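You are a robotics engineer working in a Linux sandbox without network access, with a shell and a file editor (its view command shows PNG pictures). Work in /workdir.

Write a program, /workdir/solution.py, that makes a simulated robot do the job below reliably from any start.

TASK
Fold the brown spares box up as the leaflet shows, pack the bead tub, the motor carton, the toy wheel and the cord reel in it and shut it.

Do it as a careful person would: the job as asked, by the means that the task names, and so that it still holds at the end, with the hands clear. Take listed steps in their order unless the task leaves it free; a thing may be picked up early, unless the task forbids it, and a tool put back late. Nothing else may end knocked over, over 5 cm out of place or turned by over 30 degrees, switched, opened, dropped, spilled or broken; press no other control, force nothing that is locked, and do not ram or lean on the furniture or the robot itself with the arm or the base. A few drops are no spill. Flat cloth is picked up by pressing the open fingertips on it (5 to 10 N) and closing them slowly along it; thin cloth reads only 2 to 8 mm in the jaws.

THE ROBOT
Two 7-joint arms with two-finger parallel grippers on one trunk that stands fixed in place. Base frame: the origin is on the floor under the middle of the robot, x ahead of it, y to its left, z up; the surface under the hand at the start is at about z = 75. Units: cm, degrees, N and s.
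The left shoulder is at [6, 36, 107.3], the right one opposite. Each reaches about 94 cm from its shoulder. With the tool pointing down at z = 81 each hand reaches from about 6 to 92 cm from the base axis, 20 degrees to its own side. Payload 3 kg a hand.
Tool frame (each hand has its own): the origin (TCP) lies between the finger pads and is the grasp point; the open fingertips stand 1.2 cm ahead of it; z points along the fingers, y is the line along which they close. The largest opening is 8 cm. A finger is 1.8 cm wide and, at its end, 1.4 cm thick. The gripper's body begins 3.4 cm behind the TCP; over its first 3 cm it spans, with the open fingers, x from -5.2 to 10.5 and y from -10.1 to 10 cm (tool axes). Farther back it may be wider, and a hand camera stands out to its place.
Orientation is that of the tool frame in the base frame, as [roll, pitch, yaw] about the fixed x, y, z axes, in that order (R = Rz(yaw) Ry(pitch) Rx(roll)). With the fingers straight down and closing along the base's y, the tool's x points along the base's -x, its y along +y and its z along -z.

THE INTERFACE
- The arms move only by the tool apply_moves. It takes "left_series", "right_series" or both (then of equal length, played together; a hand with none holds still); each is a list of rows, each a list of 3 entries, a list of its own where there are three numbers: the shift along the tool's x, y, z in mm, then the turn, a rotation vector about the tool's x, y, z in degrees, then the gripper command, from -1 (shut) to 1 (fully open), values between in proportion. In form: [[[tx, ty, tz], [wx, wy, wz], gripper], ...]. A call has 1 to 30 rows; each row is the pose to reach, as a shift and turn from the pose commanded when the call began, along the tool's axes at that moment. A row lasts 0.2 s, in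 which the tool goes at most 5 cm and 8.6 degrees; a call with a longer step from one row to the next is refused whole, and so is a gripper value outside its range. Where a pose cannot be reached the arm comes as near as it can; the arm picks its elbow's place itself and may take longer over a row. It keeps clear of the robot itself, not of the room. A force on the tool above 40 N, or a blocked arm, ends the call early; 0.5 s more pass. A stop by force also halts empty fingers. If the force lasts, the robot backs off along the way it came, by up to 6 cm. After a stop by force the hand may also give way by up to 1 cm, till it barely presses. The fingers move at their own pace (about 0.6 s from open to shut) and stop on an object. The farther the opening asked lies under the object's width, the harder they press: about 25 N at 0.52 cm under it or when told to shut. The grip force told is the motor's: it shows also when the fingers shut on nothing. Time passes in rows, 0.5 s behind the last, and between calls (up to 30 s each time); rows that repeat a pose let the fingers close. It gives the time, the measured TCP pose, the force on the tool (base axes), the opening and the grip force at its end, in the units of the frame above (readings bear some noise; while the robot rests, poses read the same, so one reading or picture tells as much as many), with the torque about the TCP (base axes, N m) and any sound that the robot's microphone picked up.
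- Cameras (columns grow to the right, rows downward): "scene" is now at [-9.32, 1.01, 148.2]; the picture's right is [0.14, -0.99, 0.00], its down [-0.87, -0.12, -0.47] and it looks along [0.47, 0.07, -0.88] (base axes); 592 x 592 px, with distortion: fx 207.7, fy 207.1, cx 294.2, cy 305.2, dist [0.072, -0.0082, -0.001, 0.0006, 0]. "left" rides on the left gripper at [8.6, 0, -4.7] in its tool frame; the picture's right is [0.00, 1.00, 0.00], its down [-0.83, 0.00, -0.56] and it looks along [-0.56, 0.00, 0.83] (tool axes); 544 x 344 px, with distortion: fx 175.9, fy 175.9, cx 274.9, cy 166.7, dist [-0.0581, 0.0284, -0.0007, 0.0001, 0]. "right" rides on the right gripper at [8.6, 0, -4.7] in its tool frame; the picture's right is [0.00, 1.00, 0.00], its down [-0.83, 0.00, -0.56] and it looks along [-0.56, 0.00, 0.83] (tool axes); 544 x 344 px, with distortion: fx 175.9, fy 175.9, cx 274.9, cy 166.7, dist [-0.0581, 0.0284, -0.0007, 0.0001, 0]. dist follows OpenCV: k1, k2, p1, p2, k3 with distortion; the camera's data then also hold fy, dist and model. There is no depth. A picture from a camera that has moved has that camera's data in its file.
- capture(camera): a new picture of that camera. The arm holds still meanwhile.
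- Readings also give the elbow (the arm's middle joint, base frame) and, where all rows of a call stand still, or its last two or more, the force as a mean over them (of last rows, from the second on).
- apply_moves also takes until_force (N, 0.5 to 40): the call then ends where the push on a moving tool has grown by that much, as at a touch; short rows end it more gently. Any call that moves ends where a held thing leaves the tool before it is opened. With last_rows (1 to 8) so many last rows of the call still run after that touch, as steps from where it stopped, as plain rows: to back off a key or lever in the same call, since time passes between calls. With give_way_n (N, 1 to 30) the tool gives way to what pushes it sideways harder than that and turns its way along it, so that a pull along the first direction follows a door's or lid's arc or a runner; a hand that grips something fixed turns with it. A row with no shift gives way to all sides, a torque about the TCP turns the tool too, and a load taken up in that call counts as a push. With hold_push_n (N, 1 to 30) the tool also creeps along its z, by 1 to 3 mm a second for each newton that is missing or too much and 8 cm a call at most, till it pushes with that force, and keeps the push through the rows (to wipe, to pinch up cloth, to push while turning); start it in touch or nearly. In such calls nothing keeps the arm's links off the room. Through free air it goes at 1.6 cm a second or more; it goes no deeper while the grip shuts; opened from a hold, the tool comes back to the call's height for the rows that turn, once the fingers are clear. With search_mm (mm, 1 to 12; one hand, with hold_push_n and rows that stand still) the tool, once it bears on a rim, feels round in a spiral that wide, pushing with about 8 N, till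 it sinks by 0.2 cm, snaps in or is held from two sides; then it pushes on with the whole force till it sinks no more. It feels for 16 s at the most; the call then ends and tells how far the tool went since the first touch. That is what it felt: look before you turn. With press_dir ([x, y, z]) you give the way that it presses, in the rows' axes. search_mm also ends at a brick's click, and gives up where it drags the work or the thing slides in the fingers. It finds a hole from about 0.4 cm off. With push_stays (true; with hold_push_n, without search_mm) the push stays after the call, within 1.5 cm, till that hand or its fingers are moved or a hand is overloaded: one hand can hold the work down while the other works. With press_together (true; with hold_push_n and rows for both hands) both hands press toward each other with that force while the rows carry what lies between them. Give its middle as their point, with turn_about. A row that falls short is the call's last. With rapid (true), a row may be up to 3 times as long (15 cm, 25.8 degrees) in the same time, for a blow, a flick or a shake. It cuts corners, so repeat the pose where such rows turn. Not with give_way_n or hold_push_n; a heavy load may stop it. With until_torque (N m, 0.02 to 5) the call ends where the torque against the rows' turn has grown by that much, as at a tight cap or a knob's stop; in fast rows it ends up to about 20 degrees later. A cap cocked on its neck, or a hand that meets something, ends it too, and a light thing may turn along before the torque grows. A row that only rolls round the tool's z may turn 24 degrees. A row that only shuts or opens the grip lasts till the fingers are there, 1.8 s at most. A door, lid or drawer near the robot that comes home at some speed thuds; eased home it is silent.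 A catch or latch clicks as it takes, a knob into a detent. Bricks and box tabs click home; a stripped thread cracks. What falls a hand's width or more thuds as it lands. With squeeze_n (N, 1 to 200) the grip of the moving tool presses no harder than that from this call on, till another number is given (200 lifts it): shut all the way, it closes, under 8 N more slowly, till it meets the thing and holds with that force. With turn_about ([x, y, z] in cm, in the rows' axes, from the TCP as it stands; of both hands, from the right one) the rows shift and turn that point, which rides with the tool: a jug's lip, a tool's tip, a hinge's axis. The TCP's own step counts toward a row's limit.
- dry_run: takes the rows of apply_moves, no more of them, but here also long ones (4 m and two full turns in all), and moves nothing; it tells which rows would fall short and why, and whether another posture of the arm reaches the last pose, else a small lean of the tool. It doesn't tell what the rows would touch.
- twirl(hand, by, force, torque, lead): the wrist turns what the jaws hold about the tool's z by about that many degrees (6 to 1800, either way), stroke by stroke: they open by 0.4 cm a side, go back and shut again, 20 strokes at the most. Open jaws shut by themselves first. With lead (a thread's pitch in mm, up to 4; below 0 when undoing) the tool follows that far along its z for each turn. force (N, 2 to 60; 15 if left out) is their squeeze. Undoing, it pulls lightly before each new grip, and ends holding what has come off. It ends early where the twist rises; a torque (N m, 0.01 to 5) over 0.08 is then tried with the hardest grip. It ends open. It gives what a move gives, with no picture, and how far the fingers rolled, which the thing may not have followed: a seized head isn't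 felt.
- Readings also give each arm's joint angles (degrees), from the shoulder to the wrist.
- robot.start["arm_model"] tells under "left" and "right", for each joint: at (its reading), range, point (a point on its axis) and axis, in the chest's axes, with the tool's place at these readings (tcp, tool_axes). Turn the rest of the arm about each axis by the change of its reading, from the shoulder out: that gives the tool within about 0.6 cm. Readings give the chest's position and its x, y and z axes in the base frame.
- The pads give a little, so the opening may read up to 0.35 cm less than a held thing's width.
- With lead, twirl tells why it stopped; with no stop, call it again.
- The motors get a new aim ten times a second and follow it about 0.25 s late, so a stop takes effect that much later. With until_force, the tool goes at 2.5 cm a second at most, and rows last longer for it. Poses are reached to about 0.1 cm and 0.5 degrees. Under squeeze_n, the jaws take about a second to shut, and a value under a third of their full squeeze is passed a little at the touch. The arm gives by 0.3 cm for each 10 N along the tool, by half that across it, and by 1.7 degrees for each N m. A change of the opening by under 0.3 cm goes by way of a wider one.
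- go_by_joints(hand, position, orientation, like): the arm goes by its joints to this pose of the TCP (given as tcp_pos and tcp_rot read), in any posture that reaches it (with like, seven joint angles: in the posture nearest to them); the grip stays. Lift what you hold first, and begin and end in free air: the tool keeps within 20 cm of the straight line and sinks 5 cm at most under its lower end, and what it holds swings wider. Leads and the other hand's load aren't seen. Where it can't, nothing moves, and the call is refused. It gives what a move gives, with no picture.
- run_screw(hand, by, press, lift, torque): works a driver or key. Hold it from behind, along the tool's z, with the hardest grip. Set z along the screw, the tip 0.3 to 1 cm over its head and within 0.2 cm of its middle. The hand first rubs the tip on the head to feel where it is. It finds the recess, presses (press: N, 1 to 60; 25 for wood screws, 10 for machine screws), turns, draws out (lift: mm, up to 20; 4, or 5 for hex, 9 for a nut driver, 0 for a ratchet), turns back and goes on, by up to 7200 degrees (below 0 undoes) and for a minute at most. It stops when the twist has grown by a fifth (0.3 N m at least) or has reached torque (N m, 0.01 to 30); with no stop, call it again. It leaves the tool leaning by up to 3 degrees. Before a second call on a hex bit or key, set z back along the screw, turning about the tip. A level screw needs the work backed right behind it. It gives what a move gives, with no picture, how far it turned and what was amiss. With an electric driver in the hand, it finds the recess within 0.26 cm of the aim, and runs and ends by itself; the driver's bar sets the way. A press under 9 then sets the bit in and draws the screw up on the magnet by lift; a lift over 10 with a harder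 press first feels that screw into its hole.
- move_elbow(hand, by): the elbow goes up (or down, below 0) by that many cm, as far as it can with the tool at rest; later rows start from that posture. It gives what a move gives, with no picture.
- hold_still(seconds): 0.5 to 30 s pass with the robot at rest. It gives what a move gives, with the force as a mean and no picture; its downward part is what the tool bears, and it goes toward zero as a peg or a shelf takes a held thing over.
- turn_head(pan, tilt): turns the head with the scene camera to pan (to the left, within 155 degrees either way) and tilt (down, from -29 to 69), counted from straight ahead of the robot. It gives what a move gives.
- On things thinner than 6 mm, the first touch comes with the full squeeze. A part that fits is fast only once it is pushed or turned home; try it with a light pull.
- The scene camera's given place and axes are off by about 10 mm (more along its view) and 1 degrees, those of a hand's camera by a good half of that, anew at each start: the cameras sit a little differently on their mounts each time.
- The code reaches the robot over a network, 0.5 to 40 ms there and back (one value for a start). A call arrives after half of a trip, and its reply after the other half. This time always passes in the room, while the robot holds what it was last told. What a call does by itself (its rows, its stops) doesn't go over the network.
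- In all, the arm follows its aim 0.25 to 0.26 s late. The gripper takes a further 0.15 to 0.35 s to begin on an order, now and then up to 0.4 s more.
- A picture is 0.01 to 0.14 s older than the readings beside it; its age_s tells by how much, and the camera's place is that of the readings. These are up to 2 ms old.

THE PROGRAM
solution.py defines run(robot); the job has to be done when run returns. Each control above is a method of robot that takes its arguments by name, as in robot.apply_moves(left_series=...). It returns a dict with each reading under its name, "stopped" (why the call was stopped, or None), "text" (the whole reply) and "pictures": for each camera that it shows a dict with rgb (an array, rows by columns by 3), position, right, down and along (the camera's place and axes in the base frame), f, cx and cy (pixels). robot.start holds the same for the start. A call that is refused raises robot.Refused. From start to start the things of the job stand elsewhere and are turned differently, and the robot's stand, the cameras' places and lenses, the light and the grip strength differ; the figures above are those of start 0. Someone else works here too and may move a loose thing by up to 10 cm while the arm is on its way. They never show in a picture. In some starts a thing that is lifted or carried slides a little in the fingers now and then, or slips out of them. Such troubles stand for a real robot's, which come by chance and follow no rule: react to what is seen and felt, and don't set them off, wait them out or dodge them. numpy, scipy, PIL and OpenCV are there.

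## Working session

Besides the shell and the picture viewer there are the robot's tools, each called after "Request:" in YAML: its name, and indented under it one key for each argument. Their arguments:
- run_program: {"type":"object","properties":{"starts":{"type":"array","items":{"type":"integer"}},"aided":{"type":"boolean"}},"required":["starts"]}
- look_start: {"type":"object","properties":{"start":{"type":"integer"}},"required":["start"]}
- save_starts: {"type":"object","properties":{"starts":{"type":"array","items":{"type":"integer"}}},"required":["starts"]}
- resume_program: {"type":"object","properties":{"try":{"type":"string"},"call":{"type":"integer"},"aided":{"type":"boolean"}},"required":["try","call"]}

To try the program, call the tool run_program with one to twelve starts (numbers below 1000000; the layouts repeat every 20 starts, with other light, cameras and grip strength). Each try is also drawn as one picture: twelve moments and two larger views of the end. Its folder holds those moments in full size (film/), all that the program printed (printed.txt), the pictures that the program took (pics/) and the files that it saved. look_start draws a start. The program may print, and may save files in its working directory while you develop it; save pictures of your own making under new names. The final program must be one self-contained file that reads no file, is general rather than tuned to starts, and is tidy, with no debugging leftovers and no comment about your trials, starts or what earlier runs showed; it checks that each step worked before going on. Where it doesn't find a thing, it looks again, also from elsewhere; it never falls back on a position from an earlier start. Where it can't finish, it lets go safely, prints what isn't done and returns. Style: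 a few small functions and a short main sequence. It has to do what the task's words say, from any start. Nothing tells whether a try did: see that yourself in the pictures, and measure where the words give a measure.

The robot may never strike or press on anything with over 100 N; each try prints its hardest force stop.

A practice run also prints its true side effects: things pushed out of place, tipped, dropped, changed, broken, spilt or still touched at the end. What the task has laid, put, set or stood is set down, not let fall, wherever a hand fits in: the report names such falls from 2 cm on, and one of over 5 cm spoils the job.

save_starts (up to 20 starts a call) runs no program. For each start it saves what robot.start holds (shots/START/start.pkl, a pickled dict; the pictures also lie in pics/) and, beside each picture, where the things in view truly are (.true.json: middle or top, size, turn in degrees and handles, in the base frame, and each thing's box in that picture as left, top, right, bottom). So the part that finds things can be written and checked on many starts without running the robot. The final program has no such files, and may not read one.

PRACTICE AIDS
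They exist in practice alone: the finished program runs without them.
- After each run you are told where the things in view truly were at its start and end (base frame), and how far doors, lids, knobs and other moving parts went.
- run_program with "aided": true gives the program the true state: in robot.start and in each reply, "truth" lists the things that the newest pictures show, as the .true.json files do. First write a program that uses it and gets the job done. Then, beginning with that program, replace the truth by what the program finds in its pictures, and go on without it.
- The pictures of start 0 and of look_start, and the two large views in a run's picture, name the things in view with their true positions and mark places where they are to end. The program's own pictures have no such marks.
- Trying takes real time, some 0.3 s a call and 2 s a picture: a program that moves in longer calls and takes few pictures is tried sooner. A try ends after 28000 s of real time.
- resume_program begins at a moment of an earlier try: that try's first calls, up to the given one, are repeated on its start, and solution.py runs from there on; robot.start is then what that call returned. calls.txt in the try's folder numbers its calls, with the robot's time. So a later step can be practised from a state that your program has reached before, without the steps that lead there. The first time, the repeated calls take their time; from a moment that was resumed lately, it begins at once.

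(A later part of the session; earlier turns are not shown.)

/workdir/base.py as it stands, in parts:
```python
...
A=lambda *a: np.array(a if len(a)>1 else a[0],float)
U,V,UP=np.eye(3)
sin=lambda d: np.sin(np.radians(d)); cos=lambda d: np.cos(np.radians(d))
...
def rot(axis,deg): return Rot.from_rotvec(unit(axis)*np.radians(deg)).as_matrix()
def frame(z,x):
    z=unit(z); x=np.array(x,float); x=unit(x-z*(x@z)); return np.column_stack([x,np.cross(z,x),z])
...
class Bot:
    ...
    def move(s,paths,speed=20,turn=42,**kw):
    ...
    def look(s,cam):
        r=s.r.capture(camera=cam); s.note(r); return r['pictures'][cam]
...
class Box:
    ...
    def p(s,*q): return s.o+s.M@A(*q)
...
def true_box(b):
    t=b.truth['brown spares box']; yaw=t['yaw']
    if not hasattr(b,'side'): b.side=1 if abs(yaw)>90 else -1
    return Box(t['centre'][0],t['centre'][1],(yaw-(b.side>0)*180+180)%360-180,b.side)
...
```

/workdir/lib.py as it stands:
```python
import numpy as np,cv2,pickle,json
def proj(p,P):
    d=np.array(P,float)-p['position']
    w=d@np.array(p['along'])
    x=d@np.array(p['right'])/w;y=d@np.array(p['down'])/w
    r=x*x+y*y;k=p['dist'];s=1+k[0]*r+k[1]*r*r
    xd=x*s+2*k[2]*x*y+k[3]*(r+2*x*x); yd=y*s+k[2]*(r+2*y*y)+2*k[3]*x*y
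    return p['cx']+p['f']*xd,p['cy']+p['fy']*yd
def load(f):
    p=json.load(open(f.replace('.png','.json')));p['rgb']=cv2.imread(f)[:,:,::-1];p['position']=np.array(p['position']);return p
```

View /workdir/v/a.png

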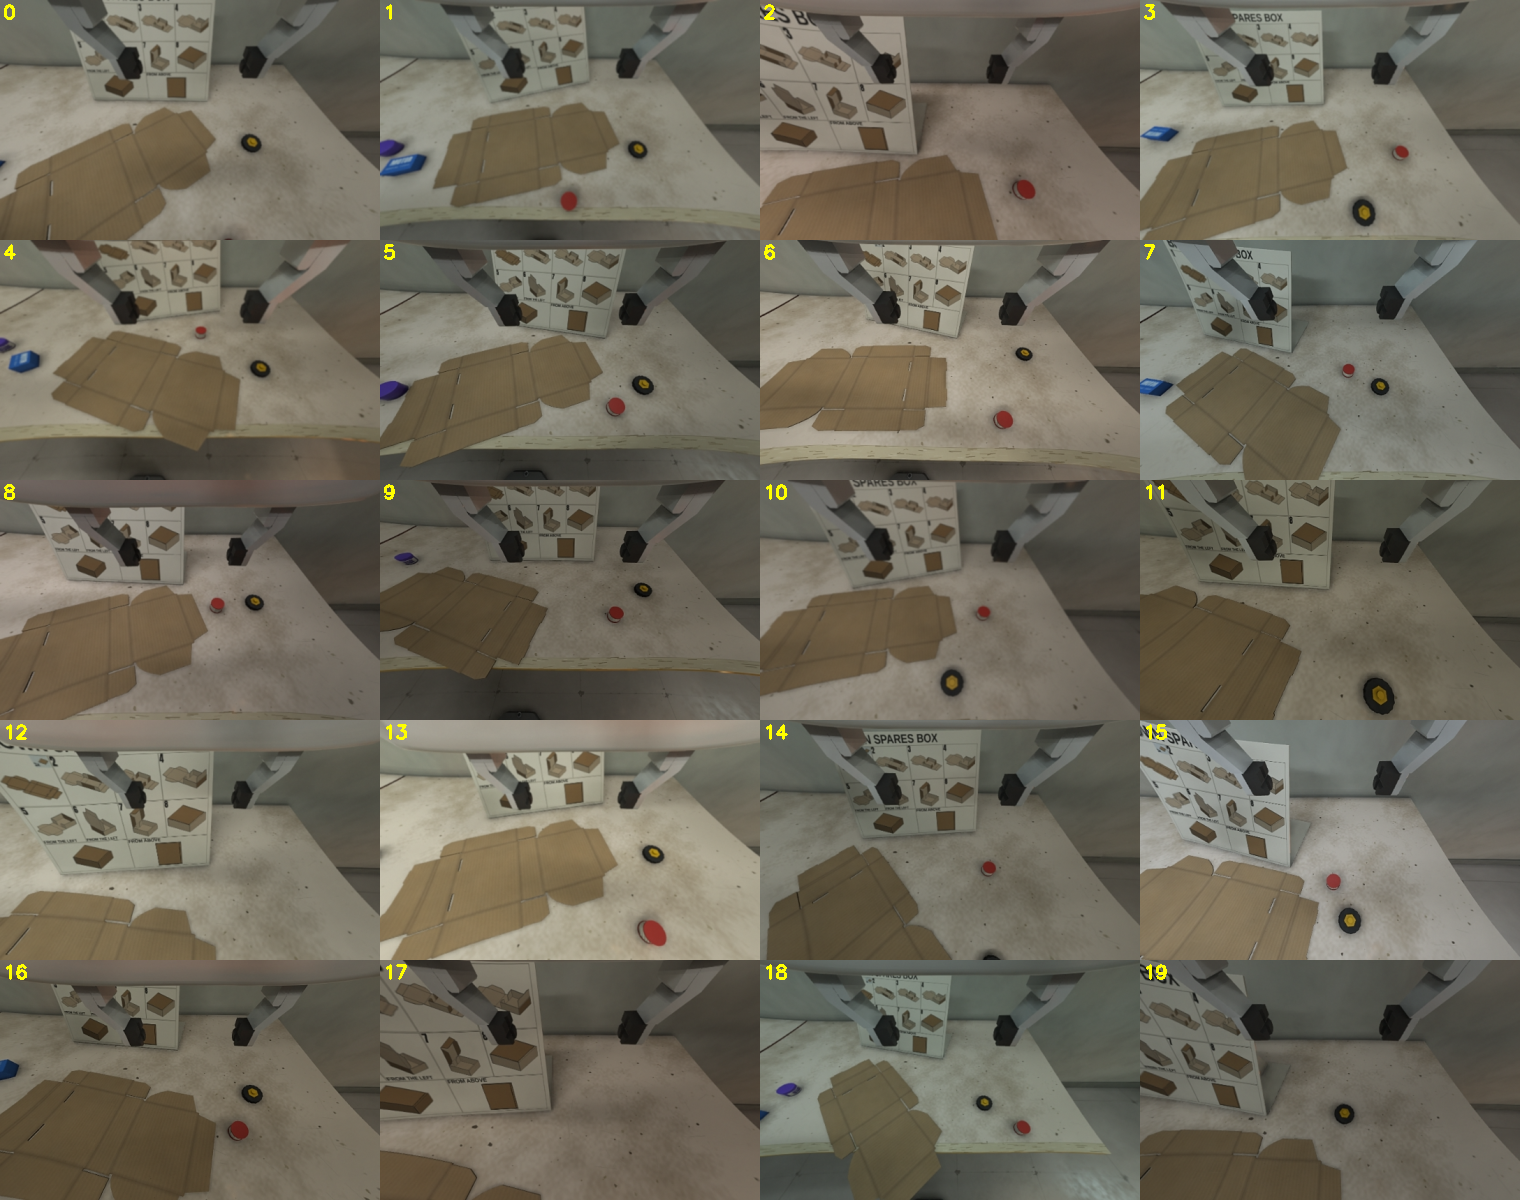

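```bash
cd /workdir; cat > m.py <<'E'
def main(robot):
    b=Bot(robot); b.allow=3
    S={'left':1,'right':-1}
    b.move({h:[(A(38,s*22,112),frame(-UP,-U),8)] for h,s in S.items()},speed=25)
    for h in S: b.look(h)
    B=true_box(b); c=B.p(0,6,0)
    b.move({h:[(c+A(-3,s*18,26),frame(-UP,-U),8)] for h,s in S.items()},speed=25)
    for h in S: b.look(h)
    b.move({h:[(c+A(-5,s*17,19),frame(-UP,rot(UP,-85*s)@-U),8)] for h,s in S.items()},speed=25)
    for h in S: b.look(h)
    print(b.last['left_joint angles'],b.last['right_joint angles'])
E
cat base.py m.py > solution.py
```

```text
(no output)
```

Request:
run_program:
  starts: [29,38,37,31,24,33]
  aided: true

```text
start 29: the program ran to its end; ended at 8 s after 9 calls; force stops 0; side effects: none; picture: runs/058_start29/film.png
truly, at the start (base frame, cm): brown spares box middle [54.7, -4.1, 75.1], turned -19.0 degrees; bead tub middle [78.2, 32.5, 76.3], turned -49.0 degrees; brown spares box inside top [54.8, -3.9, 75.3], turned -19.0 degrees; motor carton middle [58.6, 34.1, 76.3], turned -40.0 degrees; toy wheel middle [63.2, -55.3, 76.0], turned 178.0 degrees; cord reel middle [53.5, -43.9, 76.3], turned 148.0 degrees; brown spares box lid flap middle [64.7, 25.2, 75.1], turned to 0.0 degrees (shut 90.0, open 0.0); brown spares box lid middle [61.5, 15.9, 75.1], turned to 0.0 degrees (shut 90.0, open 0.0); brown spares box left lid wing middle [52.0, 19.5, 75.1], turned to 0.0 degrees (shut 90.0, open 0.0); brown spares box right lid wing middle [71.3, 12.9, 75.1], turned to 0.0 degrees (shut 90.0, open 0.0); brown spares box back wall middle [58.2, 6.2, 75.1], turned to -0.0 degrees (shut 90.0, open 0.0); brown spares box left back ear middle [47.5, 9.7, 75.1], turned to 0.0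 degrees (shut 90.0, open 0.0); brown spares box right front ear middle [62.0, -17.9, 75.1], turned to -0.0 degrees (shut 90.0, open 0.0); brown spares box inner wall middle [49.3, -20.0, 75.1], turned to -0.0 degrees (shut 90.0, open 0.0); brown spares box right back ear middle [68.9, 2.4, 75.1], turned to 0.0 degrees (shut 90.0, open 0.0); brown spares box wall top middle [50.3, -17.2, 75.1], turned to -0.0 degrees (shut 90.0, open 0.0)
truly, at the end (base frame, cm): brown spares box middle [54.7, -4.1, 75.1], turned -19.0 degrees; bead tub middle [78.2, 32.5, 76.3], turned -49.0 degrees; brown spares box inside top [54.8, -3.9, 75.3], turned -19.0 degrees; motor carton middle [58.6, 34.1, 76.3], turned -40.0 degrees; toy wheel middle [63.2, -55.3, 76.0], turned 178.0 degrees; cord reel middle [53.5, -43.9, 76.3], turned 148.0 degrees; brown spares box front wall middle [51.3, -14.3, 75.1], turned to -0.0 degrees (shut 90.0, open 0.0); brown spares box left lid wing middle [52.0, 19.5, 75.1], turned to 0.0 degrees (shut 90.0, open 0.0); brown spares box wall top middle [50.3, -17.2, 75.1], turned to -0.0 degrees (shut 90.0, open 0.0); brown spares box inner wall middle [49.3, -20.0, 75.1], turned to -0.0 degrees (shut 90.0, open 0.0); brown spares box left back ear middle [47.5, 9.7, 75.1], turned to 0.0 degrees (shut 90.0, open 0.0); brown spares box lid middle [61.5, 15.9, 75.1], turned to 0.0 degrees (shut 90.0, open 0.0); brown spares box right front ear middle [62.0, -17.9, 75.1], turned to -0.0 degrees (shut 90.0, open 0.0); brown spares box left front ear middle [40.6, -10.6, 75.1], turned to -0.0 degrees (shut 90.0, open 0.0); brown spares box back wall middle [58.2, 6.2, 75.1], turned to -0.0 degrees (shut 90.0, open 0.0); brown spares box lid flap middle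 [64.7, 25.2, 75.1], turned to 0.0 degrees (shut 90.0, open 0.0)
truly, parts that move: brown spares box lid flap turns from 90 (shut) to 0 (open) degrees: 0 at the start, 0 to 0 on the way, 0 at the end; brown spares box lid turns from 90 (shut) to 0 (open) degrees: 0 at the start, 0 to 0 on the way, 0 at the end; brown spares box left lid wing turns from 90 (shut) to 0 (open) degrees: 0 at the start, 0 to 0 on the way, 0 at the end; brown spares box right lid wing turns from 90 (shut) to 0 (open) degrees: 0 at the start, 0 to 0 on the way, 0 at the end; brown spares box back wall turns from 90 (shut) to 0 (open) degrees: -0 at the start, -0 to -0 on the way, -0 at the end; brown spares box left back ear turns from 90 (shut) to 0 (open) degrees: 0 at the start, 0 to 0 on the way, 0 at the end; brown spares box right front ear turns from 90 (shut) to 0 (open) degrees: -0 at the start, -0 to -0 on the way, -0 at the end; brown spares box inner wall turns from 90 (shut) to 0 (open) degrees: -0 at the start, -0 to -0 on the way, -0 at the end
[11.7, 1.4, 9.3, 138.3, -0.7, 40.5, -63.4] [9.2, 3.2, 15.0, 136.1, -1.1, 40.9, -60.1]

start 38: the program ran to its end; ended at 9 s after 9 calls; force stops 0; side effects: none; picture: runs/058_start38/film.png
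truly, at the start (base frame, cm): brown spares box middle [62.2, 15.9, 75.1], turned 132.0 degrees; bead tub middle [64.9, 44.4, 76.3], turned 0.0 degrees; brown spares box inside top [62.0, 15.7, 75.3], turned 132.0 degrees; motor carton middle [55.4, 48.5, 76.3], turned -93.0 degrees; toy wheel middle [60.1, -25.3, 76.0], turned -37.0 degrees; cord reel middle [51.5, -35.2, 76.3], turned -20.0 degrees; brown spares box right front ear middle [62.6, 31.4, 75.1], turned to -0.0 degrees (shut 90.0, open 0.0); brown spares box left back ear middle [61.7, 0.3, 75.1], turned to 0.0 degrees (shut 90.0, open 0.0); brown spares box left lid wing middle [53.0, -6.1, 75.1], turned to 0.0 degrees (shut 90.0, open 0.0); brown spares box right side middle [54.6, 24.3, 75.1], turned to 0.0 degrees (shut 90.0, open 0.0); brown spares box front wall middle [70.2, 23.1, 75.1], turned to -0.0 degrees (shut 90.0, open 0.0); brown spares box wall top middle [72.4, 25.1, 75.1], turned to -0.0 degrees (shut 90.0, open 0.0); brown spares box inner wall middle [74.6, 27.0, 75.1], turned to -0.0 degrees (shut 90.0, open 0.0); brown spares box left side middle [69.7, 7.4, 75.1], turned to -0.0 degrees (shut 90.0, open 0.0); brown spares box lid middle [46.4, 1.7, 75.1], turned to -0.0 degrees (shut 90.0, open 0.0); brown spares box back wall middle [54.1, 8.6, 75.1], turned to -0.0 degrees (shut 90.0, open 0.0)
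truly, at the end (base frame, cm): brown spares box middle [62.2, 15.9, 75.1], turned 132.0 degrees; bead tub middle [64.9, 44.4, 76.3], turned 0.0 degrees; brown spares box inside top [62.0, 15.7, 75.3], turned 132.0 degrees; motor carton middle [55.4, 48.5, 76.3], turned -93.0 degrees; toy wheel middle [60.1, -25.3, 76.0], turned -37.0 degrees; cord reel middle [51.5, -35.2, 76.3], turned -20.0 degrees; brown spares box left lid wing middle [53.0, -6.1, 75.1], turned to 0.0 degrees (shut 90.0, open 0.0); brown spares box right side middle [54.6, 24.3, 75.1], turned to 0.0 degrees (shut 90.0, open 0.0); brown spares box lid middle [46.4, 1.7, 75.1], turned to -0.0 degrees (shut 90.0, open 0.0); brown spares box right front ear middle [62.6, 31.4, 75.1], turned to -0.0 degrees (shut 90.0, open 0.0); brown spares box left back ear middle [61.7, 0.3, 75.1], turned to 0.0 degrees (shut 90.0, open 0.0); brown spares box right back ear middle [46.6, 17.1, 75.1], turned to 0.0 degrees (shut 90.0, open 0.0); brown spares box lid flap middle [39.1, -4.8, 75.1], turned to -0.0 degrees (shut 90.0, open 0.0); brown spares box back wall middle [54.1, 8.6, 75.1], turned to -0.0 degrees (shut 90.0, open 0.0); brown spares box front wall middle [70.2, 23.1, 75.1], turned to -0.0 degrees (shut 90.0, open 0.0); brown spares box right lid wing middle [39.3, 9.1, 75.1], turned to 0.0 degrees (shut 90.0, open 0.0)
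truly, parts that move: brown spares box right front ear turns from 90 (shut) to 0 (open) degrees: -0 at the start, -0 to -0 on the way, -0 at the end; brown spares box left back ear turns from 90 (shut) to 0 (open) degrees: 0 at the start, 0 to 0 on the way, 0 at the end; brown spares box left lid wing turns from 90 (shut) to 0 (open) degrees: 0 at the start, 0 to 0 on the way, 0 at the end; brown spares box right side turns from 90 (shut) to 0 (open) degrees: 0 at the start, 0 to 0 on the way, 0 at the end; brown spares box front wall turns from 90 (shut) to 0 (open) degrees: -0 at the start, -0 to -0 on the way, -0 at the end; brown spares box wall top turns from 90 (shut) to 0 (open) degrees: -0 at the start, -0 to -0 on the way, -0 at the end; brown spares box inner wall turns from 90 (shut) to 0 (open) degrees: -0 at the start, -0 to -0 on the way, -0 at the end; brown spares box left side turns from 90 (shut) to 0 (open) degrees: -0 at the start, -0 to -0 on the way, -0 at the end
[6.1, -0.9, 2.6, 141.2, -0.2, 40.0, -76.1] [14.2, 12.6, 19.5, 123.8, -6.0, 44.5, -47.4]

start 37: the program ran to its end; ended at 8 s after 9 calls; force stops 0; side effects: none; picture: runs/058_start37/film.png
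truly, at the start (base frame, cm): brown spares box middle [45.9, 17.2, 75.1], turned 169.0 degrees; bead tub middle [35.6, 41.0, 76.3], turned 35.0 degrees; brown spares box inside top [45.9, 17.0, 75.3], turned 169.0 degrees; motor carton middle [50.2, 48.0, 76.3], turned 156.0 degrees; toy wheel middle [42.5, -40.7, 76.0], turned -53.0 degrees; cord reel middle [45.4, -24.4, 76.3], turned -76.0 degrees; brown spares box inner wall middle [49.1, 33.6, 75.1], turned to -0.0 degrees (shut 90.0, open 0.0); brown spares box wall top middle [48.6, 30.7, 75.1], turned to -0.0 degrees (shut 90.0, open 0.0); brown spares box left front ear middle [59.1, 25.5, 75.1], turned to -0.0 degrees (shut 90.0, open 0.0); brown spares box front wall middle [48.0, 27.8, 75.1], turned to -0.0 degrees (shut 90.0, open 0.0); brown spares box left lid wing middle [51.9, -5.9, 75.1], turned to 0.0 degrees (shut 90.0, open 0.0); brown spares box lid flap middle [40.0, -13.2, 75.1], turned to 0.0 degrees (shut 90.0, open 0.0); brown spares box lid middle [41.9, -3.6, 75.1], turned to 0.0 degrees (shut 90.0, open 0.0); brown spares box right front ear middle [36.9, 29.9, 75.1], turned to -0.0 degrees (shut 90.0, open 0.0); brown spares box left side middle [57.0, 15.0, 75.1], turned to -0.0 degrees (shut 90.0, open 0.0); brown spares box left back ear middle [54.9, 4.4, 75.1], turned to 0.0 degrees (shut 90.0, open 0.0)
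truly, at the end (base frame, cm): brown spares box middle [45.9, 17.2, 75.1], turned 169.0 degrees; bead tub middle [35.6, 41.0, 76.3], turned 35.0 degrees; brown spares box inside top [45.9, 17.0, 75.3], turned 169.0 degrees; motor carton middle [50.2, 48.0, 76.3], turned 156.0 degrees; toy wheel middle [42.5, -40.7, 76.0], turned -53.0 degrees; cord reel middle [45.4, -24.4, 76.3], turned -76.0 degrees; brown spares box lid middle [41.9, -3.6, 75.1], turned to 0.0 degrees (shut 90.0, open 0.0); brown spares box right front ear middle [36.9, 29.9, 75.1], turned to -0.0 degrees (shut 90.0, open 0.0); brown spares box lid flap middle [40.0, -13.2, 75.1], turned to 0.0 degrees (shut 90.0, open 0.0); brown spares box front wall middle [48.0, 27.8, 75.1], turned to -0.0 degrees (shut 90.0, open 0.0); brown spares box right lid wing middle [31.7, -1.9, 75.1], turned to 0.0 degrees (shut 90.0, open 0.0); brown spares box wall top middle [48.6, 30.7, 75.1], turned to -0.0 degrees (shut 90.0, open 0.0); brown spares box right side middle [34.8, 19.3, 75.1], turned to -0.0 degrees (shut 90.0, open 0.0); brown spares box inner wall middle [49.1, 33.6, 75.1], turned to -0.0 degrees (shut 90.0, open 0.0); brown spares box left lid wing middle [51.9, -5.9, 75.1], turned to 0.0 degrees (shut 90.0, open 0.0); brown spares box back wall middle [43.8, 6.5, 75.1], turned to -0.0 degrees (shut 90.0, open 0.0)
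truly, parts that move: brown spares box inner wall turns from 90 (shut) to 0 (open) degrees: -0 at the start, -0 to -0 on the way, -0 at the end; brown spares box wall top turns from 90 (shut) to 0 (open) degrees: -0 at the start, -0 to -0 on the way, -0 at the end; brown spares box left front ear turns from 90 (shut) to 0 (open) degrees: -0 at the start, -0 to -0 on the way, -0 at the end; brown spares box front wall turns from 90 (shut) to 0 (open) degrees: -0 at the start, -0 to -0 on the way, -0 at the end; brown spares box left lid wing turns from 90 (shut) to 0 (open) degrees: 0 at the start, 0 to 0 on the way, 0 at the end; brown spares box lid flap turns from 90 (shut) to 0 (open) degrees: 0 at the start, 0 to 0 on the way, 0 at the end; brown spares box lid turns from 90 (shut) to 0 (open) degrees: 0 at the start, 0 to 0 on the way, 0 at the end; brown spares box right front ear turns from 90 (shut) to 0 (open) degrees: -0 at the start, -0 to -0 on the way, -0 at the end
[20.2, -22.8, -8.1, 164.1, -5.1, 38.6, -68.3] [30.7, -3.9, 11.2, 145.0, 1.4, 38.8, -44.1]

start 31: the program ran to its end; ended at 9 s after 9 calls; force stops 0; side effects: none; picture: runs/058_start31/film.png
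truly, at the start (base frame, cm): brown spares box middle [55.9, -7.4, 75.1], turned -18.0 degrees; bead tub middle [55.6, 40.2, 76.3], turned 173.0 degrees; brown spares box inside top [55.9, -7.2, 75.3], turned -18.0 degrees; motor carton middle [46.1, 26.1, 76.3], turned 65.0 degrees; toy wheel middle [49.9, -43.4, 76.0], turned -94.0 degrees; cord reel middle [39.4, -24.0, 76.3], turned 57.0 degrees; brown spares box lid flap middle [65.6, 22.0, 75.1], turned to 0.0 degrees (shut 90.0, open 0.0); brown spares box lid middle [62.5, 12.7, 75.1], turned to 0.0 degrees (shut 90.0, open 0.0); brown spares box left lid wing middle [52.9, 16.2, 75.1], turned to 0.0 degrees (shut 90.0, open 0.0); brown spares box right front ear middle [63.2, -21.1, 75.1], turned to -0.0 degrees (shut 90.0, open 0.0); brown spares box inner wall middle [50.6, -23.3, 75.1], turned to -0.0 degrees (shut 90.0, open 0.0); brown spares box wall top middle [51.6, -20.5, 75.1], turned to -0.0 degrees (shut 90.0, open 0.0); brown spares box front wall middle [52.5, -17.7, 75.1], turned to -0.0 degrees (shut 90.0, open 0.0); brown spares box right lid wing middle [72.3, 9.8, 75.1], turned to 0.0 degrees (shut 90.0, open 0.0); brown spares box right side middle [66.6, -10.9, 75.1], turned to -0.0 degrees (shut 90.0, open 0.0); brown spares box back wall middle [59.3, 2.9, 75.1], turned to -0.0 degrees (shut 90.0, open 0.0)
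truly, at the end (base frame, cm): brown spares box middle [55.9, -7.4, 75.1], turned -18.0 degrees; bead tub middle [55.6, 40.2, 76.3], turned 173.0 degrees; brown spares box inside top [55.9, -7.2, 75.3], turned -18.0 degrees; motor carton middle [46.1, 26.1, 76.3], turned 65.0 degrees; toy wheel middle [49.9, -43.4, 76.0], turned -94.0 degrees; cord reel middle [39.4, -24.0, 76.3], turned 57.0 degrees; brown spares box front wall middle [52.5, -17.7, 75.1], turned to -0.0 degrees (shut 90.0, open 0.0); brown spares box wall top middle [51.6, -20.5, 75.1], turned to -0.0 degrees (shut 90.0, open 0.0); brown spares box left lid wing middle [52.9, 16.2, 75.1], turned to 0.0 degrees (shut 90.0, open 0.0); brown spares box inner wall middle [50.6, -23.3, 75.1], turned to -0.0 degrees (shut 90.0, open 0.0); brown spares box left back ear middle [48.5, 6.4, 75.1], turned to 0.0 degrees (shut 90.0, open 0.0); brown spares box lid middle [62.5, 12.7, 75.1], turned to 0.0 degrees (shut 90.0, open 0.0); brown spares box right front ear middle [63.2, -21.1, 75.1], turned to -0.0 degrees (shut 90.0, open 0.0); brown spares box left front ear middle [41.8, -14.1, 75.1], turned to -0.0 degrees (shut 90.0, open 0.0); brown spares box back wall middle [59.3, 2.9, 75.1], turned to -0.0 degrees (shut 90.0, open 0.0); brown spares box lid flap middle [65.6, 22.0, 75.1], turned to 0.0 degrees (shut 90.0, open 0.0)
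truly, parts that move: brown spares box lid flap turns from 90 (shut) to 0 (open) degrees: 0 at the start, 0 to 0 on the way, 0 at the end; brown spares box lid turns from 90 (shut) to 0 (open) degrees: 0 at the start, 0 to 0 on the way, 0 at the end; brown spares box left lid wing turns from 90 (shut) to 0 (open) degrees: 0 at the start, 0 to 0 on the way, 0 at the end; brown spares box right front ear turns from 90 (shut) to 0 (open) degrees: -0 at the start, -0 to -0 on the way, -0 at the end; brown spares box inner wall turns from 90 (shut) to 0 (open) degrees: -0 at the start, -0 to -0 on the way, -0 at the end; brown spares box wall top turns from 90 (shut) to 0 (open) degrees: -0 at the start, -0 to -0 on the way, -0 at the end; brown spares box front wall turns from 90 (shut) to 0 (open) degrees: -0 at the start, -0 to -0 on the way, -0 at the end; brown spares box right lid wing turns from 90 (shut) to 0 (open) degrees: 0 at the start, 0 to 0 on the way, 0 at the end
[8.4, 4.6, 15.5, 134.1, -1.5, 41.5, -60.0] [8.6, 2.8, 11.6, 136.9, -0.5, 40.3, -64.3]

start 24: the program ran to its end; ended at 8 s after 9 calls; force stops 0; side effects: none; picture: runs/058_start24/film.png
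truly, at the start (base frame, cm): brown spares box middle [57.9, -7.1, 75.1], turned 162.0 degrees; bead tub middle [66.2, 34.3, 76.3], turned -29.0 degrees; brown spares box inside top [57.8, -7.3, 75.3], turned 162.0 degrees; motor carton middle [59.7, 22.5, 76.3], turned -146.0 degrees; toy wheel middle [57.1, -47.2, 76.0], turned 123.0 degrees; cord reel middle [71.8, -30.9, 76.3], turned -161.0 degrees; brown spares box lid middle [51.4, -27.3, 75.1], turned to 0.0 degrees (shut 90.0, open 0.0); brown spares box back wall middle [54.5, -17.5, 75.1], turned to -0.0 degrees (shut 90.0, open 0.0); brown spares box right lid wing middle [41.5, -24.4, 75.1], turned to 0.0 degrees (shut 90.0, open 0.0); brown spares box left lid wing middle [61.0, -30.7, 75.1], turned to 0.0 degrees (shut 90.0, open 0.0); brown spares box lid flap middle [48.4, -36.6, 75.1], turned to 0.0 degrees (shut 90.0, open 0.0); brown spares box right back ear middle [43.8, -13.9, 75.1], turned to 0.0 degrees (shut 90.0, open 0.0); brown spares box left back ear middle [65.3, -20.8, 75.1], turned to 0.0 degrees (shut 90.0, open 0.0); brown spares box right front ear middle [50.4, 6.6, 75.1], turned to -0.0 degrees (shut 90.0, open 0.0); brown spares box inner wall middle [63.0, 8.8, 75.1], turned to -0.0 degrees (shut 90.0, open 0.0); brown spares box wall top middle [62.1, 6.0, 75.1], turned to -0.0 degrees (shut 90.0, open 0.0)
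truly, at the end (base frame, cm): brown spares box middle [57.9, -7.1, 75.1], turned 162.0 degrees; bead tub middle [66.2, 34.3, 76.3], turned -29.0 degrees; brown spares box inside top [57.8, -7.3, 75.3], turned 162.0 degrees; motor carton middle [59.7, 22.5, 76.3], turned -146.0 degrees; toy wheel middle [57.1, -47.2, 76.0], turned 123.0 degrees; cord reel middle [71.8, -30.9, 76.3], turned -161.0 degrees; brown spares box right front ear middle [50.4, 6.6, 75.1], turned to -0.0 degrees (shut 90.0, open 0.0); brown spares box lid middle [51.4, -27.3, 75.1], turned to 0.0 degrees (shut 90.0, open 0.0); brown spares box lid flap middle [48.4, -36.6, 75.1], turned to 0.0 degrees (shut 90.0, open 0.0); brown spares box right side middle [47.1, -3.7, 75.1], turned to -0.0 degrees (shut 90.0, open 0.0); brown spares box left lid wing middle [61.0, -30.7, 75.1], turned to 0.0 degrees (shut 90.0, open 0.0); brown spares box front wall middle [61.2, 3.2, 75.1], turned to -0.0 degrees (shut 90.0, open 0.0); brown spares box right lid wing middle [41.5, -24.4, 75.1], turned to 0.0 degrees (shut 90.0, open 0.0); brown spares box wall top middle [62.1, 6.0, 75.1], turned to -0.0 degrees (shut 90.0, open 0.0); brown spares box back wall middle [54.5, -17.5, 75.1], turned to -0.0 degrees (shut 90.0, open 0.0); brown spares box inner wall middle [63.0, 8.8, 75.1], turned to -0.0 degrees (shut 90.0, open 0.0)
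truly, parts that move: brown spares box lid turns from 90 (shut) to 0 (open) degrees: 0 at the start, 0 to 0 on the way, 0 at the end; brown spares box back wall turns from 90 (shut) to 0 (open) degrees: -0 at the start, -0 to -0 on the way, -0 at the end; brown spares box right lid wing turns from 90 (shut) to 0 (open) degrees: 0 at the start, 0 to 0 on the way, 0 at the end; brown spares box left lid wing turns from 90 (shut) to 0 (open) degrees: 0 at the start, 0 to 0 on the way, 0 at the end; brown spares box lid flap turns from 90 (shut) to 0 (open) degrees: 0 at the start, 0 to 0 on the way, 0 at the end; brown spares box right back ear turns from 90 (shut) to 0 (open) degrees: 0 at the start, 0 to 0 on the way, 0 at the end; brown spares box left back ear turns from 90 (shut) to 0 (open) degrees: 0 at the start, 0 to 0 on the way, 0 at the end; brown spares box right front ear turns from 90 (shut) to 0 (open) degrees: -0 at the start, -0 to -0 on the way, -0 at the end
[18.3, 11.1, 17.3, 125.7, -4.7, 43.8, -46.3] [11.5, -3.9, -3.6, 144.8, -0.7, 39.1, -76.4]

start 33: the program ran to its end; ended at 8 s after 9 calls; force stops 0; side effects: none; picture: runs/058_start33/film.png
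truly, at the start (base frame, cm): brown spares box middle [64.6, 3.9, 75.1], turned -164.0 degrees; bead tub middle [60.3, 41.7, 76.3], turned 115.0 degrees; brown spares box inside top [64.7, 3.7, 75.3], turned -164.0 degrees; motor carton middle [68.7, 37.8, 76.3], turned 131.0 degrees; toy wheel middle [70.2, -40.2, 76.0], turned 99.0 degrees; cord reel middle [52.7, -32.7, 76.3], turned 135.0 degrees; brown spares box inner wall middle [60.1, 20.0, 75.1], turned to -0.0 degrees (shut 90.0, open 0.0); brown spares box right front ear middle [50.8, 11.2, 75.1], turned to -0.0 degrees (shut 90.0, open 0.0); brown spares box wall top middle [60.9, 17.2, 75.1], turned to -0.0 degrees (shut 90.0, open 0.0); brown spares box front wall middle [61.7, 14.3, 75.1], turned to -0.0 degrees (shut 90.0, open 0.0); brown spares box right side middle [53.7, 0.9, 75.1], turned to -0.0 degrees (shut 90.0, open 0.0); brown spares box left front ear middle [72.6, 17.3, 75.1], turned to -0.0 degrees (shut 90.0, open 0.0); brown spares box right lid wing middle [60.5, -19.5, 75.1], turned to 0.0 degrees (shut 90.0, open 0.0); brown spares box lid middle [70.3, -16.5, 75.1], turned to 0.0 degrees (shut 90.0, open 0.0); brown spares box lid flap middle [72.9, -26.0, 75.1], turned to 0.0 degrees (shut 90.0, open 0.0); brown spares box back wall middle [67.5, -6.6, 75.1], turned to -0.0 degrees (shut 90.0, open 0.0)
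truly, at the end (base frame, cm): brown spares box middle [64.6, 3.9, 75.1], turned -164.0 degrees; bead tub middle [60.3, 41.7, 76.3], turned 115.0 degrees; brown spares box inside top [64.7, 3.7, 75.3], turned -164.0 degrees; motor carton middle [68.7, 37.8, 76.3], turned 131.0 degrees; toy wheel middle [70.2, -40.2, 76.0], turned 99.0 degrees; cord reel middle [52.7, -32.7, 76.3], turned 135.0 degrees; brown spares box right lid wing middle [60.5, -19.5, 75.1], turned to 0.0 degrees (shut 90.0, open 0.0); brown spares box front wall middle [61.7, 14.3, 75.1], turned to -0.0 degrees (shut 90.0, open 0.0); brown spares box wall top middle [60.9, 17.2, 75.1], turned to -0.0 degrees (shut 90.0, open 0.0); brown spares box inner wall middle [60.1, 20.0, 75.1], turned to -0.0 degrees (shut 90.0, open 0.0); brown spares box lid middle [70.3, -16.5, 75.1], turned to 0.0 degrees (shut 90.0, open 0.0); brown spares box right back ear middle [56.6, -9.5, 75.1], turned to 0.0 degrees (shut 90.0, open 0.0); brown spares box right front ear middle [50.8, 11.2, 75.1], turned to -0.0 degrees (shut 90.0, open 0.0); brown spares box left front ear middle [72.6, 17.3, 75.1], turned to -0.0 degrees (shut 90.0, open 0.0); brown spares box lid flap middle [72.9, -26.0, 75.1], turned to 0.0 degrees (shut 90.0, open 0.0); brown spares box back wall middle [67.5, -6.6, 75.1], turned to -0.0 degrees (shut 90.0, open 0.0)
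truly, parts that move: brown spares box inner wall turns from 90 (shut) to 0 (open) degrees: -0 at the start, -0 to -0 on the way, -0 at the end; brown spares box right front ear turns from 90 (shut) to 0 (open) degrees: -0 at the start, -0 to -0 on the way, -0 at the end; brown spares box wall top turns from 90 (shut) to 0 (open) degrees: -0 at the start, -0 to -0 on the way, -0 at the end; brown spares box front wall turns from 90 (shut) to 0 (open) degrees: -0 at the start, -0 to -0 on the way, -0 at the end; brown spares box right side turns from 90 (shut) to 0 (open) degrees: -0 at the start, -0 to -0 on the way, -0 at the end; brown spares box left front ear turns from 90 (shut) to 0 (open) degrees: -0 at the start, -0 to -0 on the way, -0 at the end; brown spares box right lid wing turns from 90 (shut) to 0 (open) degrees: 0 at the start, 0 to 0 on the way, 0 at the end; brown spares box lid turns from 90 (shut) to 0 (open) degrees: 0 at the start, 0 to 0 on the way, 0 at the end
[3.3, 17.2, 18.1, 117.2, -7.2, 46.7, -59.3] [3.0, 15.1, 14.6, 119.8, -5.2, 45.9, -64.6]
```

```bash
ls /workdir/runs | tail -7; ls /workdir/runs/058*/pics
```

```text
057_start19
058_start24
058_start29
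058_start31
058_start33
058_start37
058_start38
/workdir/runs/058_start24/pics:
000_left.json
000_left.png
000_right.json
000_right.png
000_scene.json
000_scene.png
002_left.json
002_left.png
003_right.json
003_right.png
005_left.json
005_left.png
006_right.json
006_right.png
009_left.json
009_left.png
010_right.json
010_right.png

/workdir/runs/058_start29/pics:
000_left.json
000_left.png
000_right.json
000_right.png
000_scene.json
000_scene.png
002_left.json
002_left.png
003_right.json
003_right.png
005_left.json
005_left.png
006_right.json
006_right.png
009_left.json
009_left.png
010_right.json
010_right.png

/workdir/runs/058_start31/pics:
000_left.json
000_left.png
000_right.json
000_right.png
000_scene.json
000_scene.png
002_left.json
002_left.png
003_right.json
003_right.png
005_left.json
005_left.png
006_right.json
006_right.png
009_left.json
009_left.png
010_right.json
010_right.png

/workdir/runs/058_start33/pics:
000_left.json
000_left.png
000_right.json
000_right.png
000_scene.json
000_scene.png
002_left.json
002_left.png
003_right.json
003_right.png
006_left.json
006_left.png
007_right.json
007_right.png
009_left.json
009_left.png
010_right.json
010_right.png

/workdir/runs/058_start37/pics:
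000_left.json
000_left.png
000_right.json
000_right.png
000_scene.json
000_scene.png
002_left.json
002_left.png
003_right.json
003_right.png
005_left.json
005_left.png
006_right.json
006_right.png
009_left.json
009_left.png
010_right.json
010_right.png

/workdir/runs/058_start38/pics:
000_left.json
000_left.png
000_right.json
000_right.png
000_scene.json
000_scene.png
002_left.json
002_left.png
003_right.json
003_right.png
006_left.json
006_left.png
007_right.json
007_right.png
009_left.json
009_left.png
010_right.json
010_right.png
```

```bash
cd /workdir; python - <<'E'
import cv2,numpy as np,glob,json
rows=[]
for r in ('058_start29','058_start37'):
    fs=sorted(glob.glob(f'runs/{r}/pics/*.png'))[3:]
    ims=[cv2.imread(f)[::-1,::-1] for f in fs]
    rows+= [np.hstack(ims[0::2]),np.hstack(ims[1::2])]
cv2.imwrite('v/a.png',np.vstack(rows))
print(open(fs[0].replace('.png','.json')).read()); print(glob.glob('runs/058_start29/*'))
import pickle
s=pickle.load(open('shots/0/start.pkl','rb')); print({k:(v if k!='rgb' else v.shape) for k,v in s['pictures']['left'].items()}); print(s.keys())
E
```

```text
{"position": [29.31, 21.99, 116.98], "right": [0.0013, 1.0, 0.0005], "down": [0.8269, -0.0013, 0.5624], "along": [0.5624, -0.0003, -0.8269], "f": 175.9, "cx": 274.9, "cy": 166.7, "fy": 175.9, "dist": [-0.0581, 0.0284, -0.0007, 0.0001, 0], "model": "radial", "age_s": 0.043}
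['runs/058_start29/film', 'runs/058_start29/calls.txt', 'runs/058_start29/solution.py', 'runs/058_start29/printed.txt', 'runs/058_start29/pics', 'runs/058_start29/film.png']
{'position': array([ 34.25,  29.24, 106.58]), 'right': array([-8.e-04,  1.e+00,  4.e-04]), 'down': array([8.268e-01, 4.000e-04, 5.625e-01]), 'along': array([ 5.625e-01,  7.000e-04, -8.268e-01]), 'f': 175.9, 'cx': 274.9, 'cy': 166.7, 'fy': 175.9, 'dist': array([-0.0581,  0.0284, -0.0007,  0.0001,  0.    ]), 'model': 'radial', 'age_s': 0.029, 'rgb': (344, 544, 3)}
dict_keys(['stopped', 'text', 't', 'left_tcp_pos', 'left_tcp_rot', 'left_ft_force', 'left_wrist_torque', 'left_width', 'left_gripper_force', 'left_joint angles', 'left_elbow', 'right_tcp_pos', 'right_tcp_rot', 'right_ft_force', 'right_wrist_torque', 'right_width', 'right_gripper_force', 'right_joint angles', 'right_elbow', 'chest position', 'chest axes', 'head pan, tilt', 'pictures', 'arm_model'])
```

View /workdir/v/a.png

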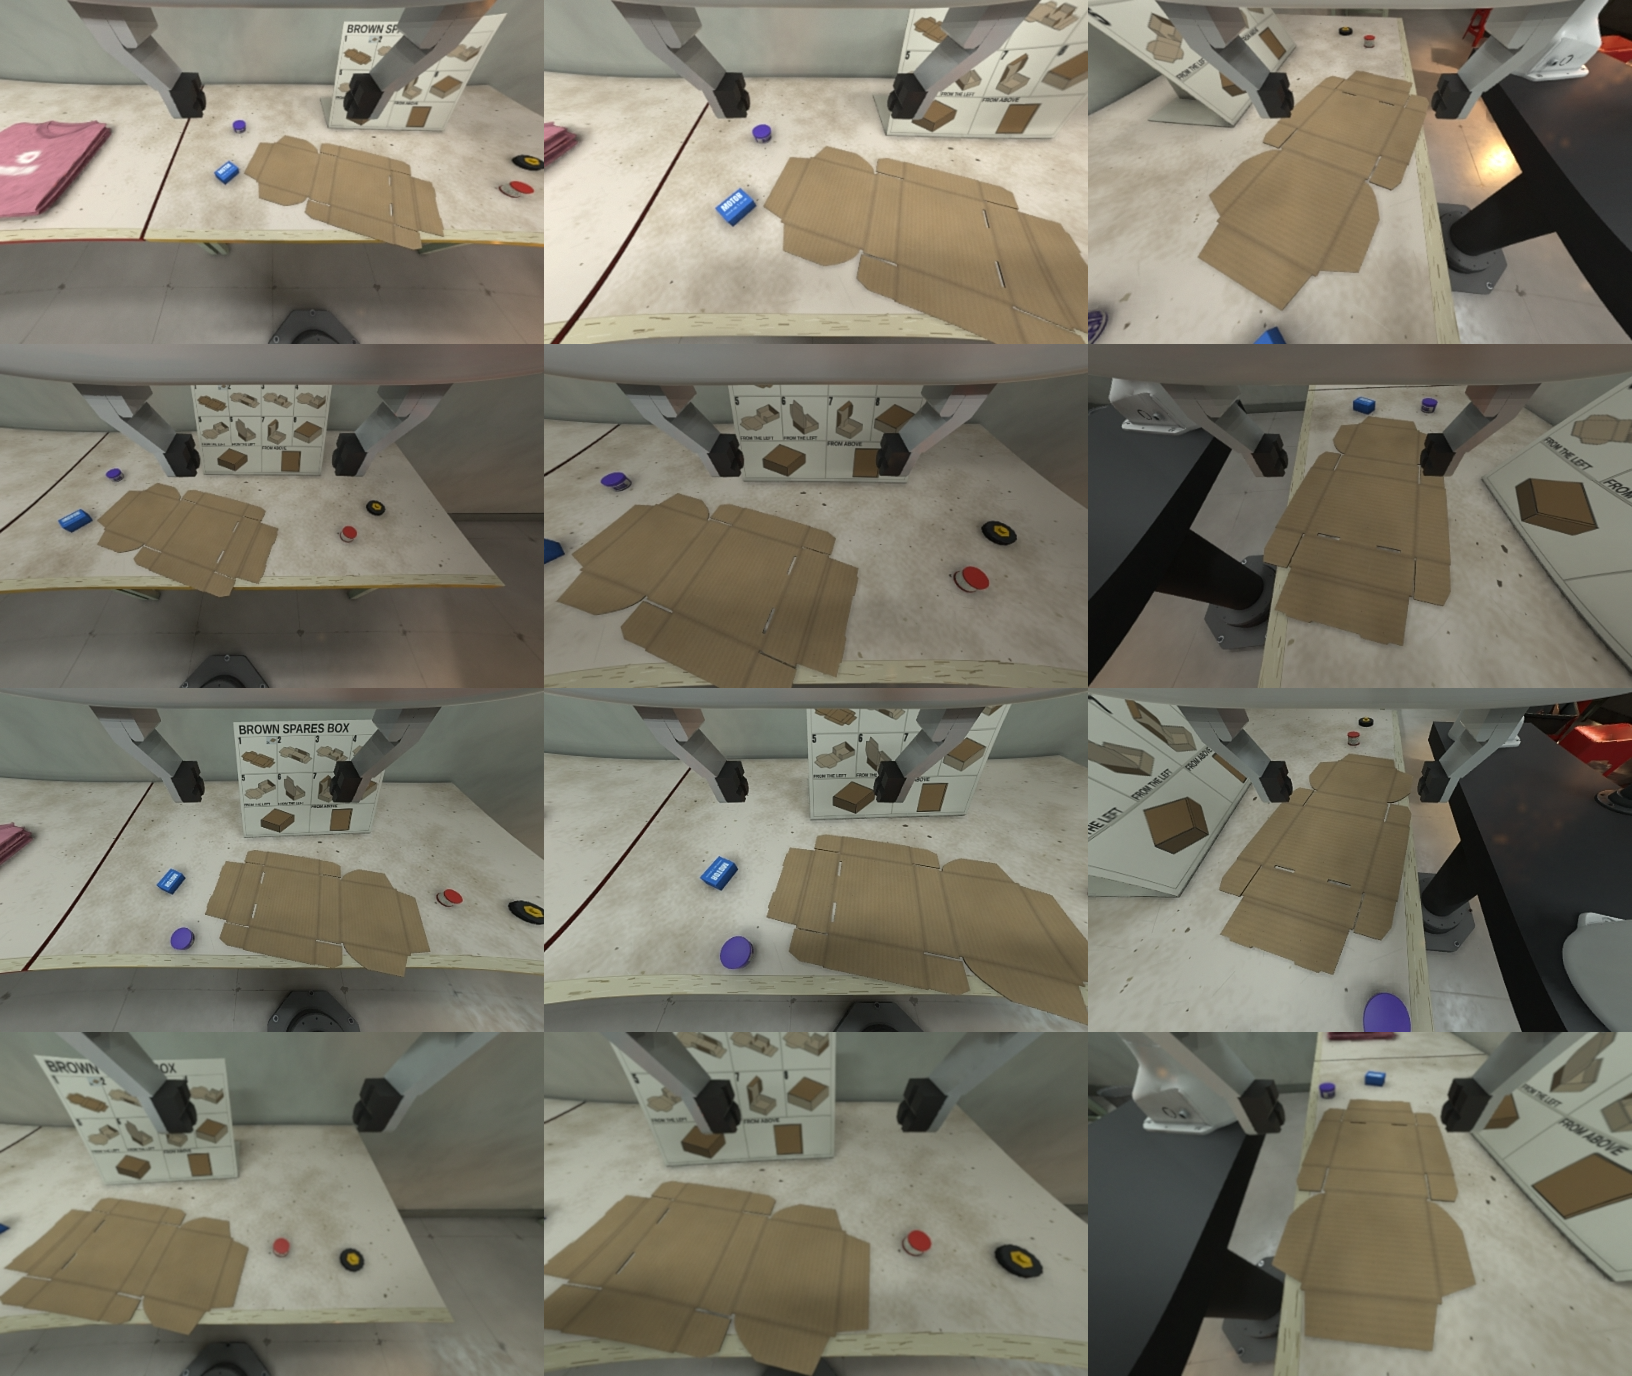

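```bash
cd /workdir; python - <<'E'
from lib import *
import glob
p=load(glob.glob('runs/058_start37/pics/005_left.png')[0]); q=load('runs/058_start37/pics/009_left.png'); r=load('runs/058_start29/pics/009_left.png')
outs=[]
for p,(x,y,yaw) in ((p,(45.9,17.2,169)),(q,(45.9,17.2,169)),(r,(54.7,-4.1,-19))):
    c,s=np.cos(np.radians(yaw)),np.sin(np.radians(yaw))
    Vv,Uu=np.meshgrid(np.arange(-22,36,.04),np.arange(-16,0.5,.04))
    P=np.stack([x+c*Uu-s*Vv,y+s*Uu+c*Vv,Uu*0+75.3],-1); u,v=proj(p,P)
    im=cv2.remap(np.ascontiguousarray(p['rgb'][...,::-1]),u.astype('f4'),v.astype('f4'),cv2.INTER_CUBIC)
    for k in range(-22,36,2): cv2.line(im,(int((k+22)*25),0),(int((k+22)*25),8 if k%10 else 20),(255,0,0),1)
    for k in range(-16,1,2): cv2.line(im,(0,int((k+16)*25)),(8 if k%10 else 20,int((k+16)*25)),(255,0,0),1)
    outs.append(im)
cv2.imwrite('v/a.png',np.vstack(outs))
E
```

```text
(no output)
```

View /workdir/v/a.png

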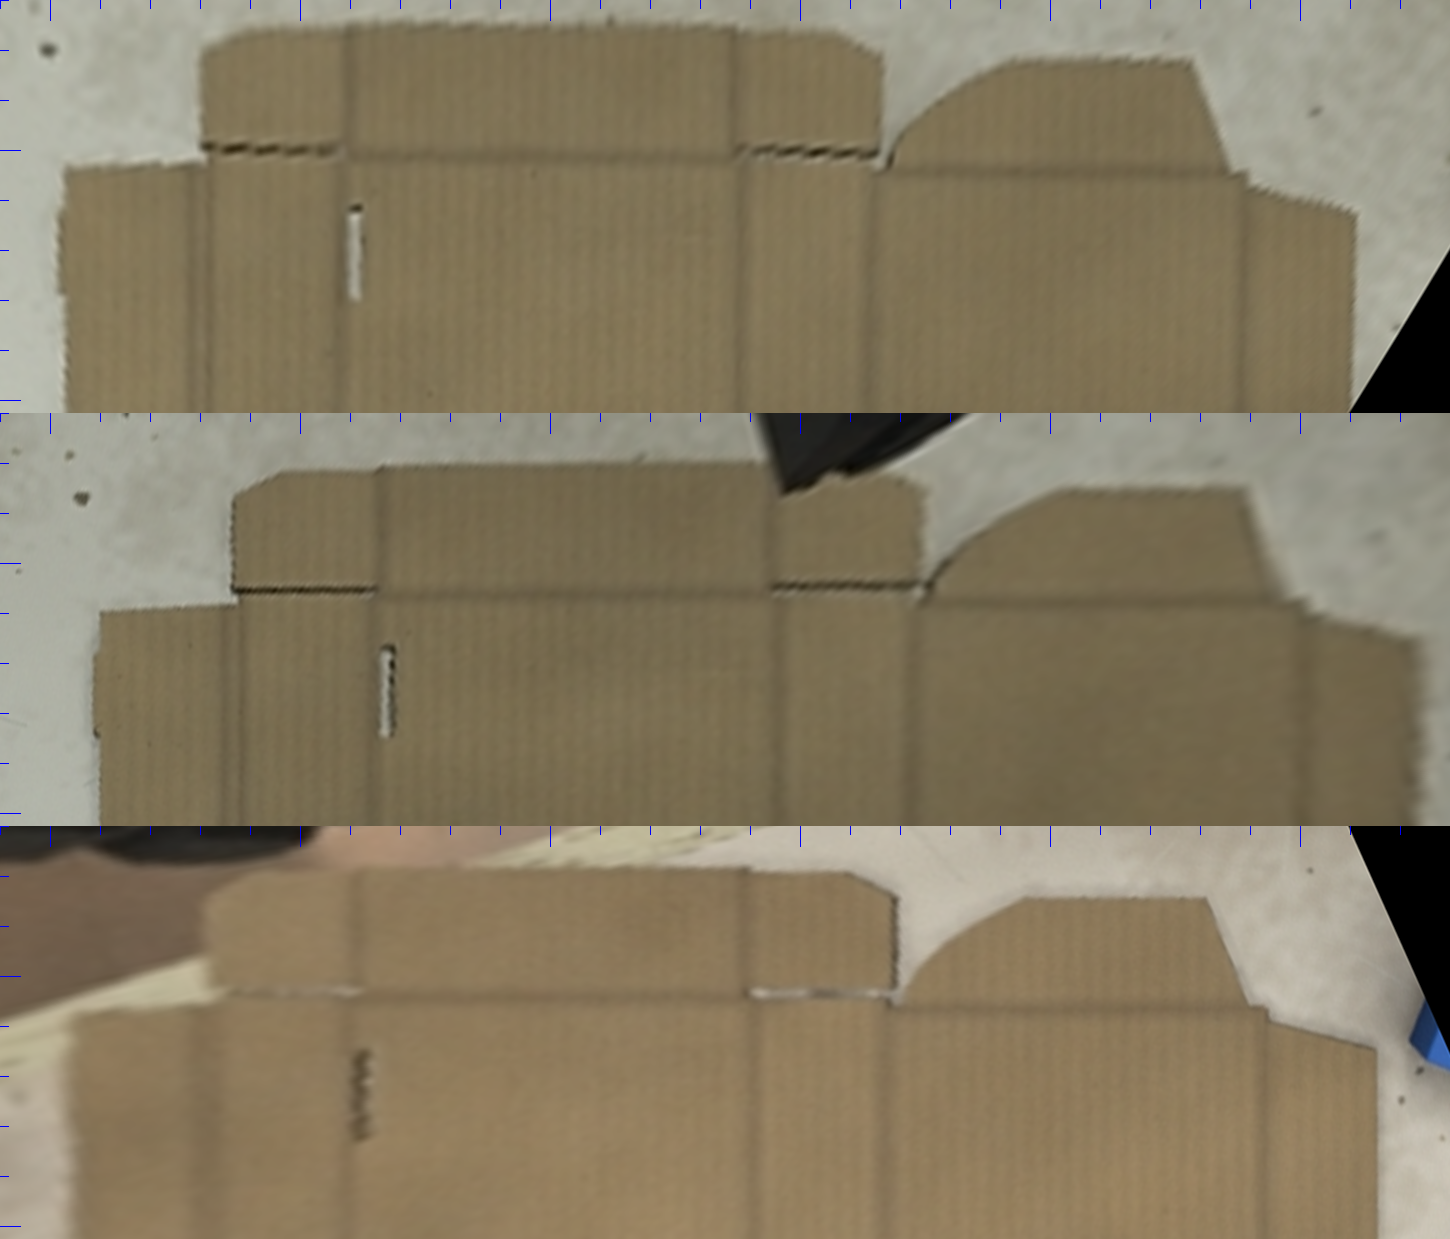

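```bash
cd /workdir; python - <<'E'
from lib import *
import glob
fs=[f for s in (0,4,8,9,11,13,14,17,18,19) for f in glob.glob(f'shots/{s}/pics/*right.png')]+sorted(glob.glob('runs/053_start19/pics/*left.png'))[-1:]+sorted(glob.glob('runs/057_start19/pics/*left.png'))[-1:]
outs=[]
for f in fs:
    im=cv2.imread(f); a=np.log(cv2.GaussianBlur(im.astype('f4'),(0,0),.8)+4)
    rb=a[...,2]-a[...,0]; rg=a[...,2]-a[...,1]; L=a.mean(-1)
    m=np.zeros(L.shape,bool); m[:200]=1; m&=L>np.percentile(L[:200],70)
    t=np.median(rb[m]),np.median(rg[m])
    o=np.dstack([np.clip((rg-t[1])*1000,0,255),np.clip((rb-t[0])*400,0,255)]); print(np.round(t,2),end=' ')
    o=np.hstack([im,cv2.applyColorMap(o[...,1].astype('u1'),cv2.COLORMAP_JET),cv2.applyColorMap(o[...,0].astype('u1'),cv2.COLORMAP_JET)])
    outs.append(cv2.resize(o[::-1],(816,172),interpolation=cv2.INTER_AREA))
cv2.imwrite('v/a.png',np.hstack([np.vstack(outs[:6]),np.vstack(outs[6:])]))
E
```

```text
[0.14 0.04] [0.2  0.06] [0.16 0.07] [0.19 0.06] [0.21 0.05] [0.16 0.04] [0.13 0.02] [0.21 0.08] [ 0.07 -0.03] [0.14 0.04] [0.15 0.03] [0.15 0.04] 
```

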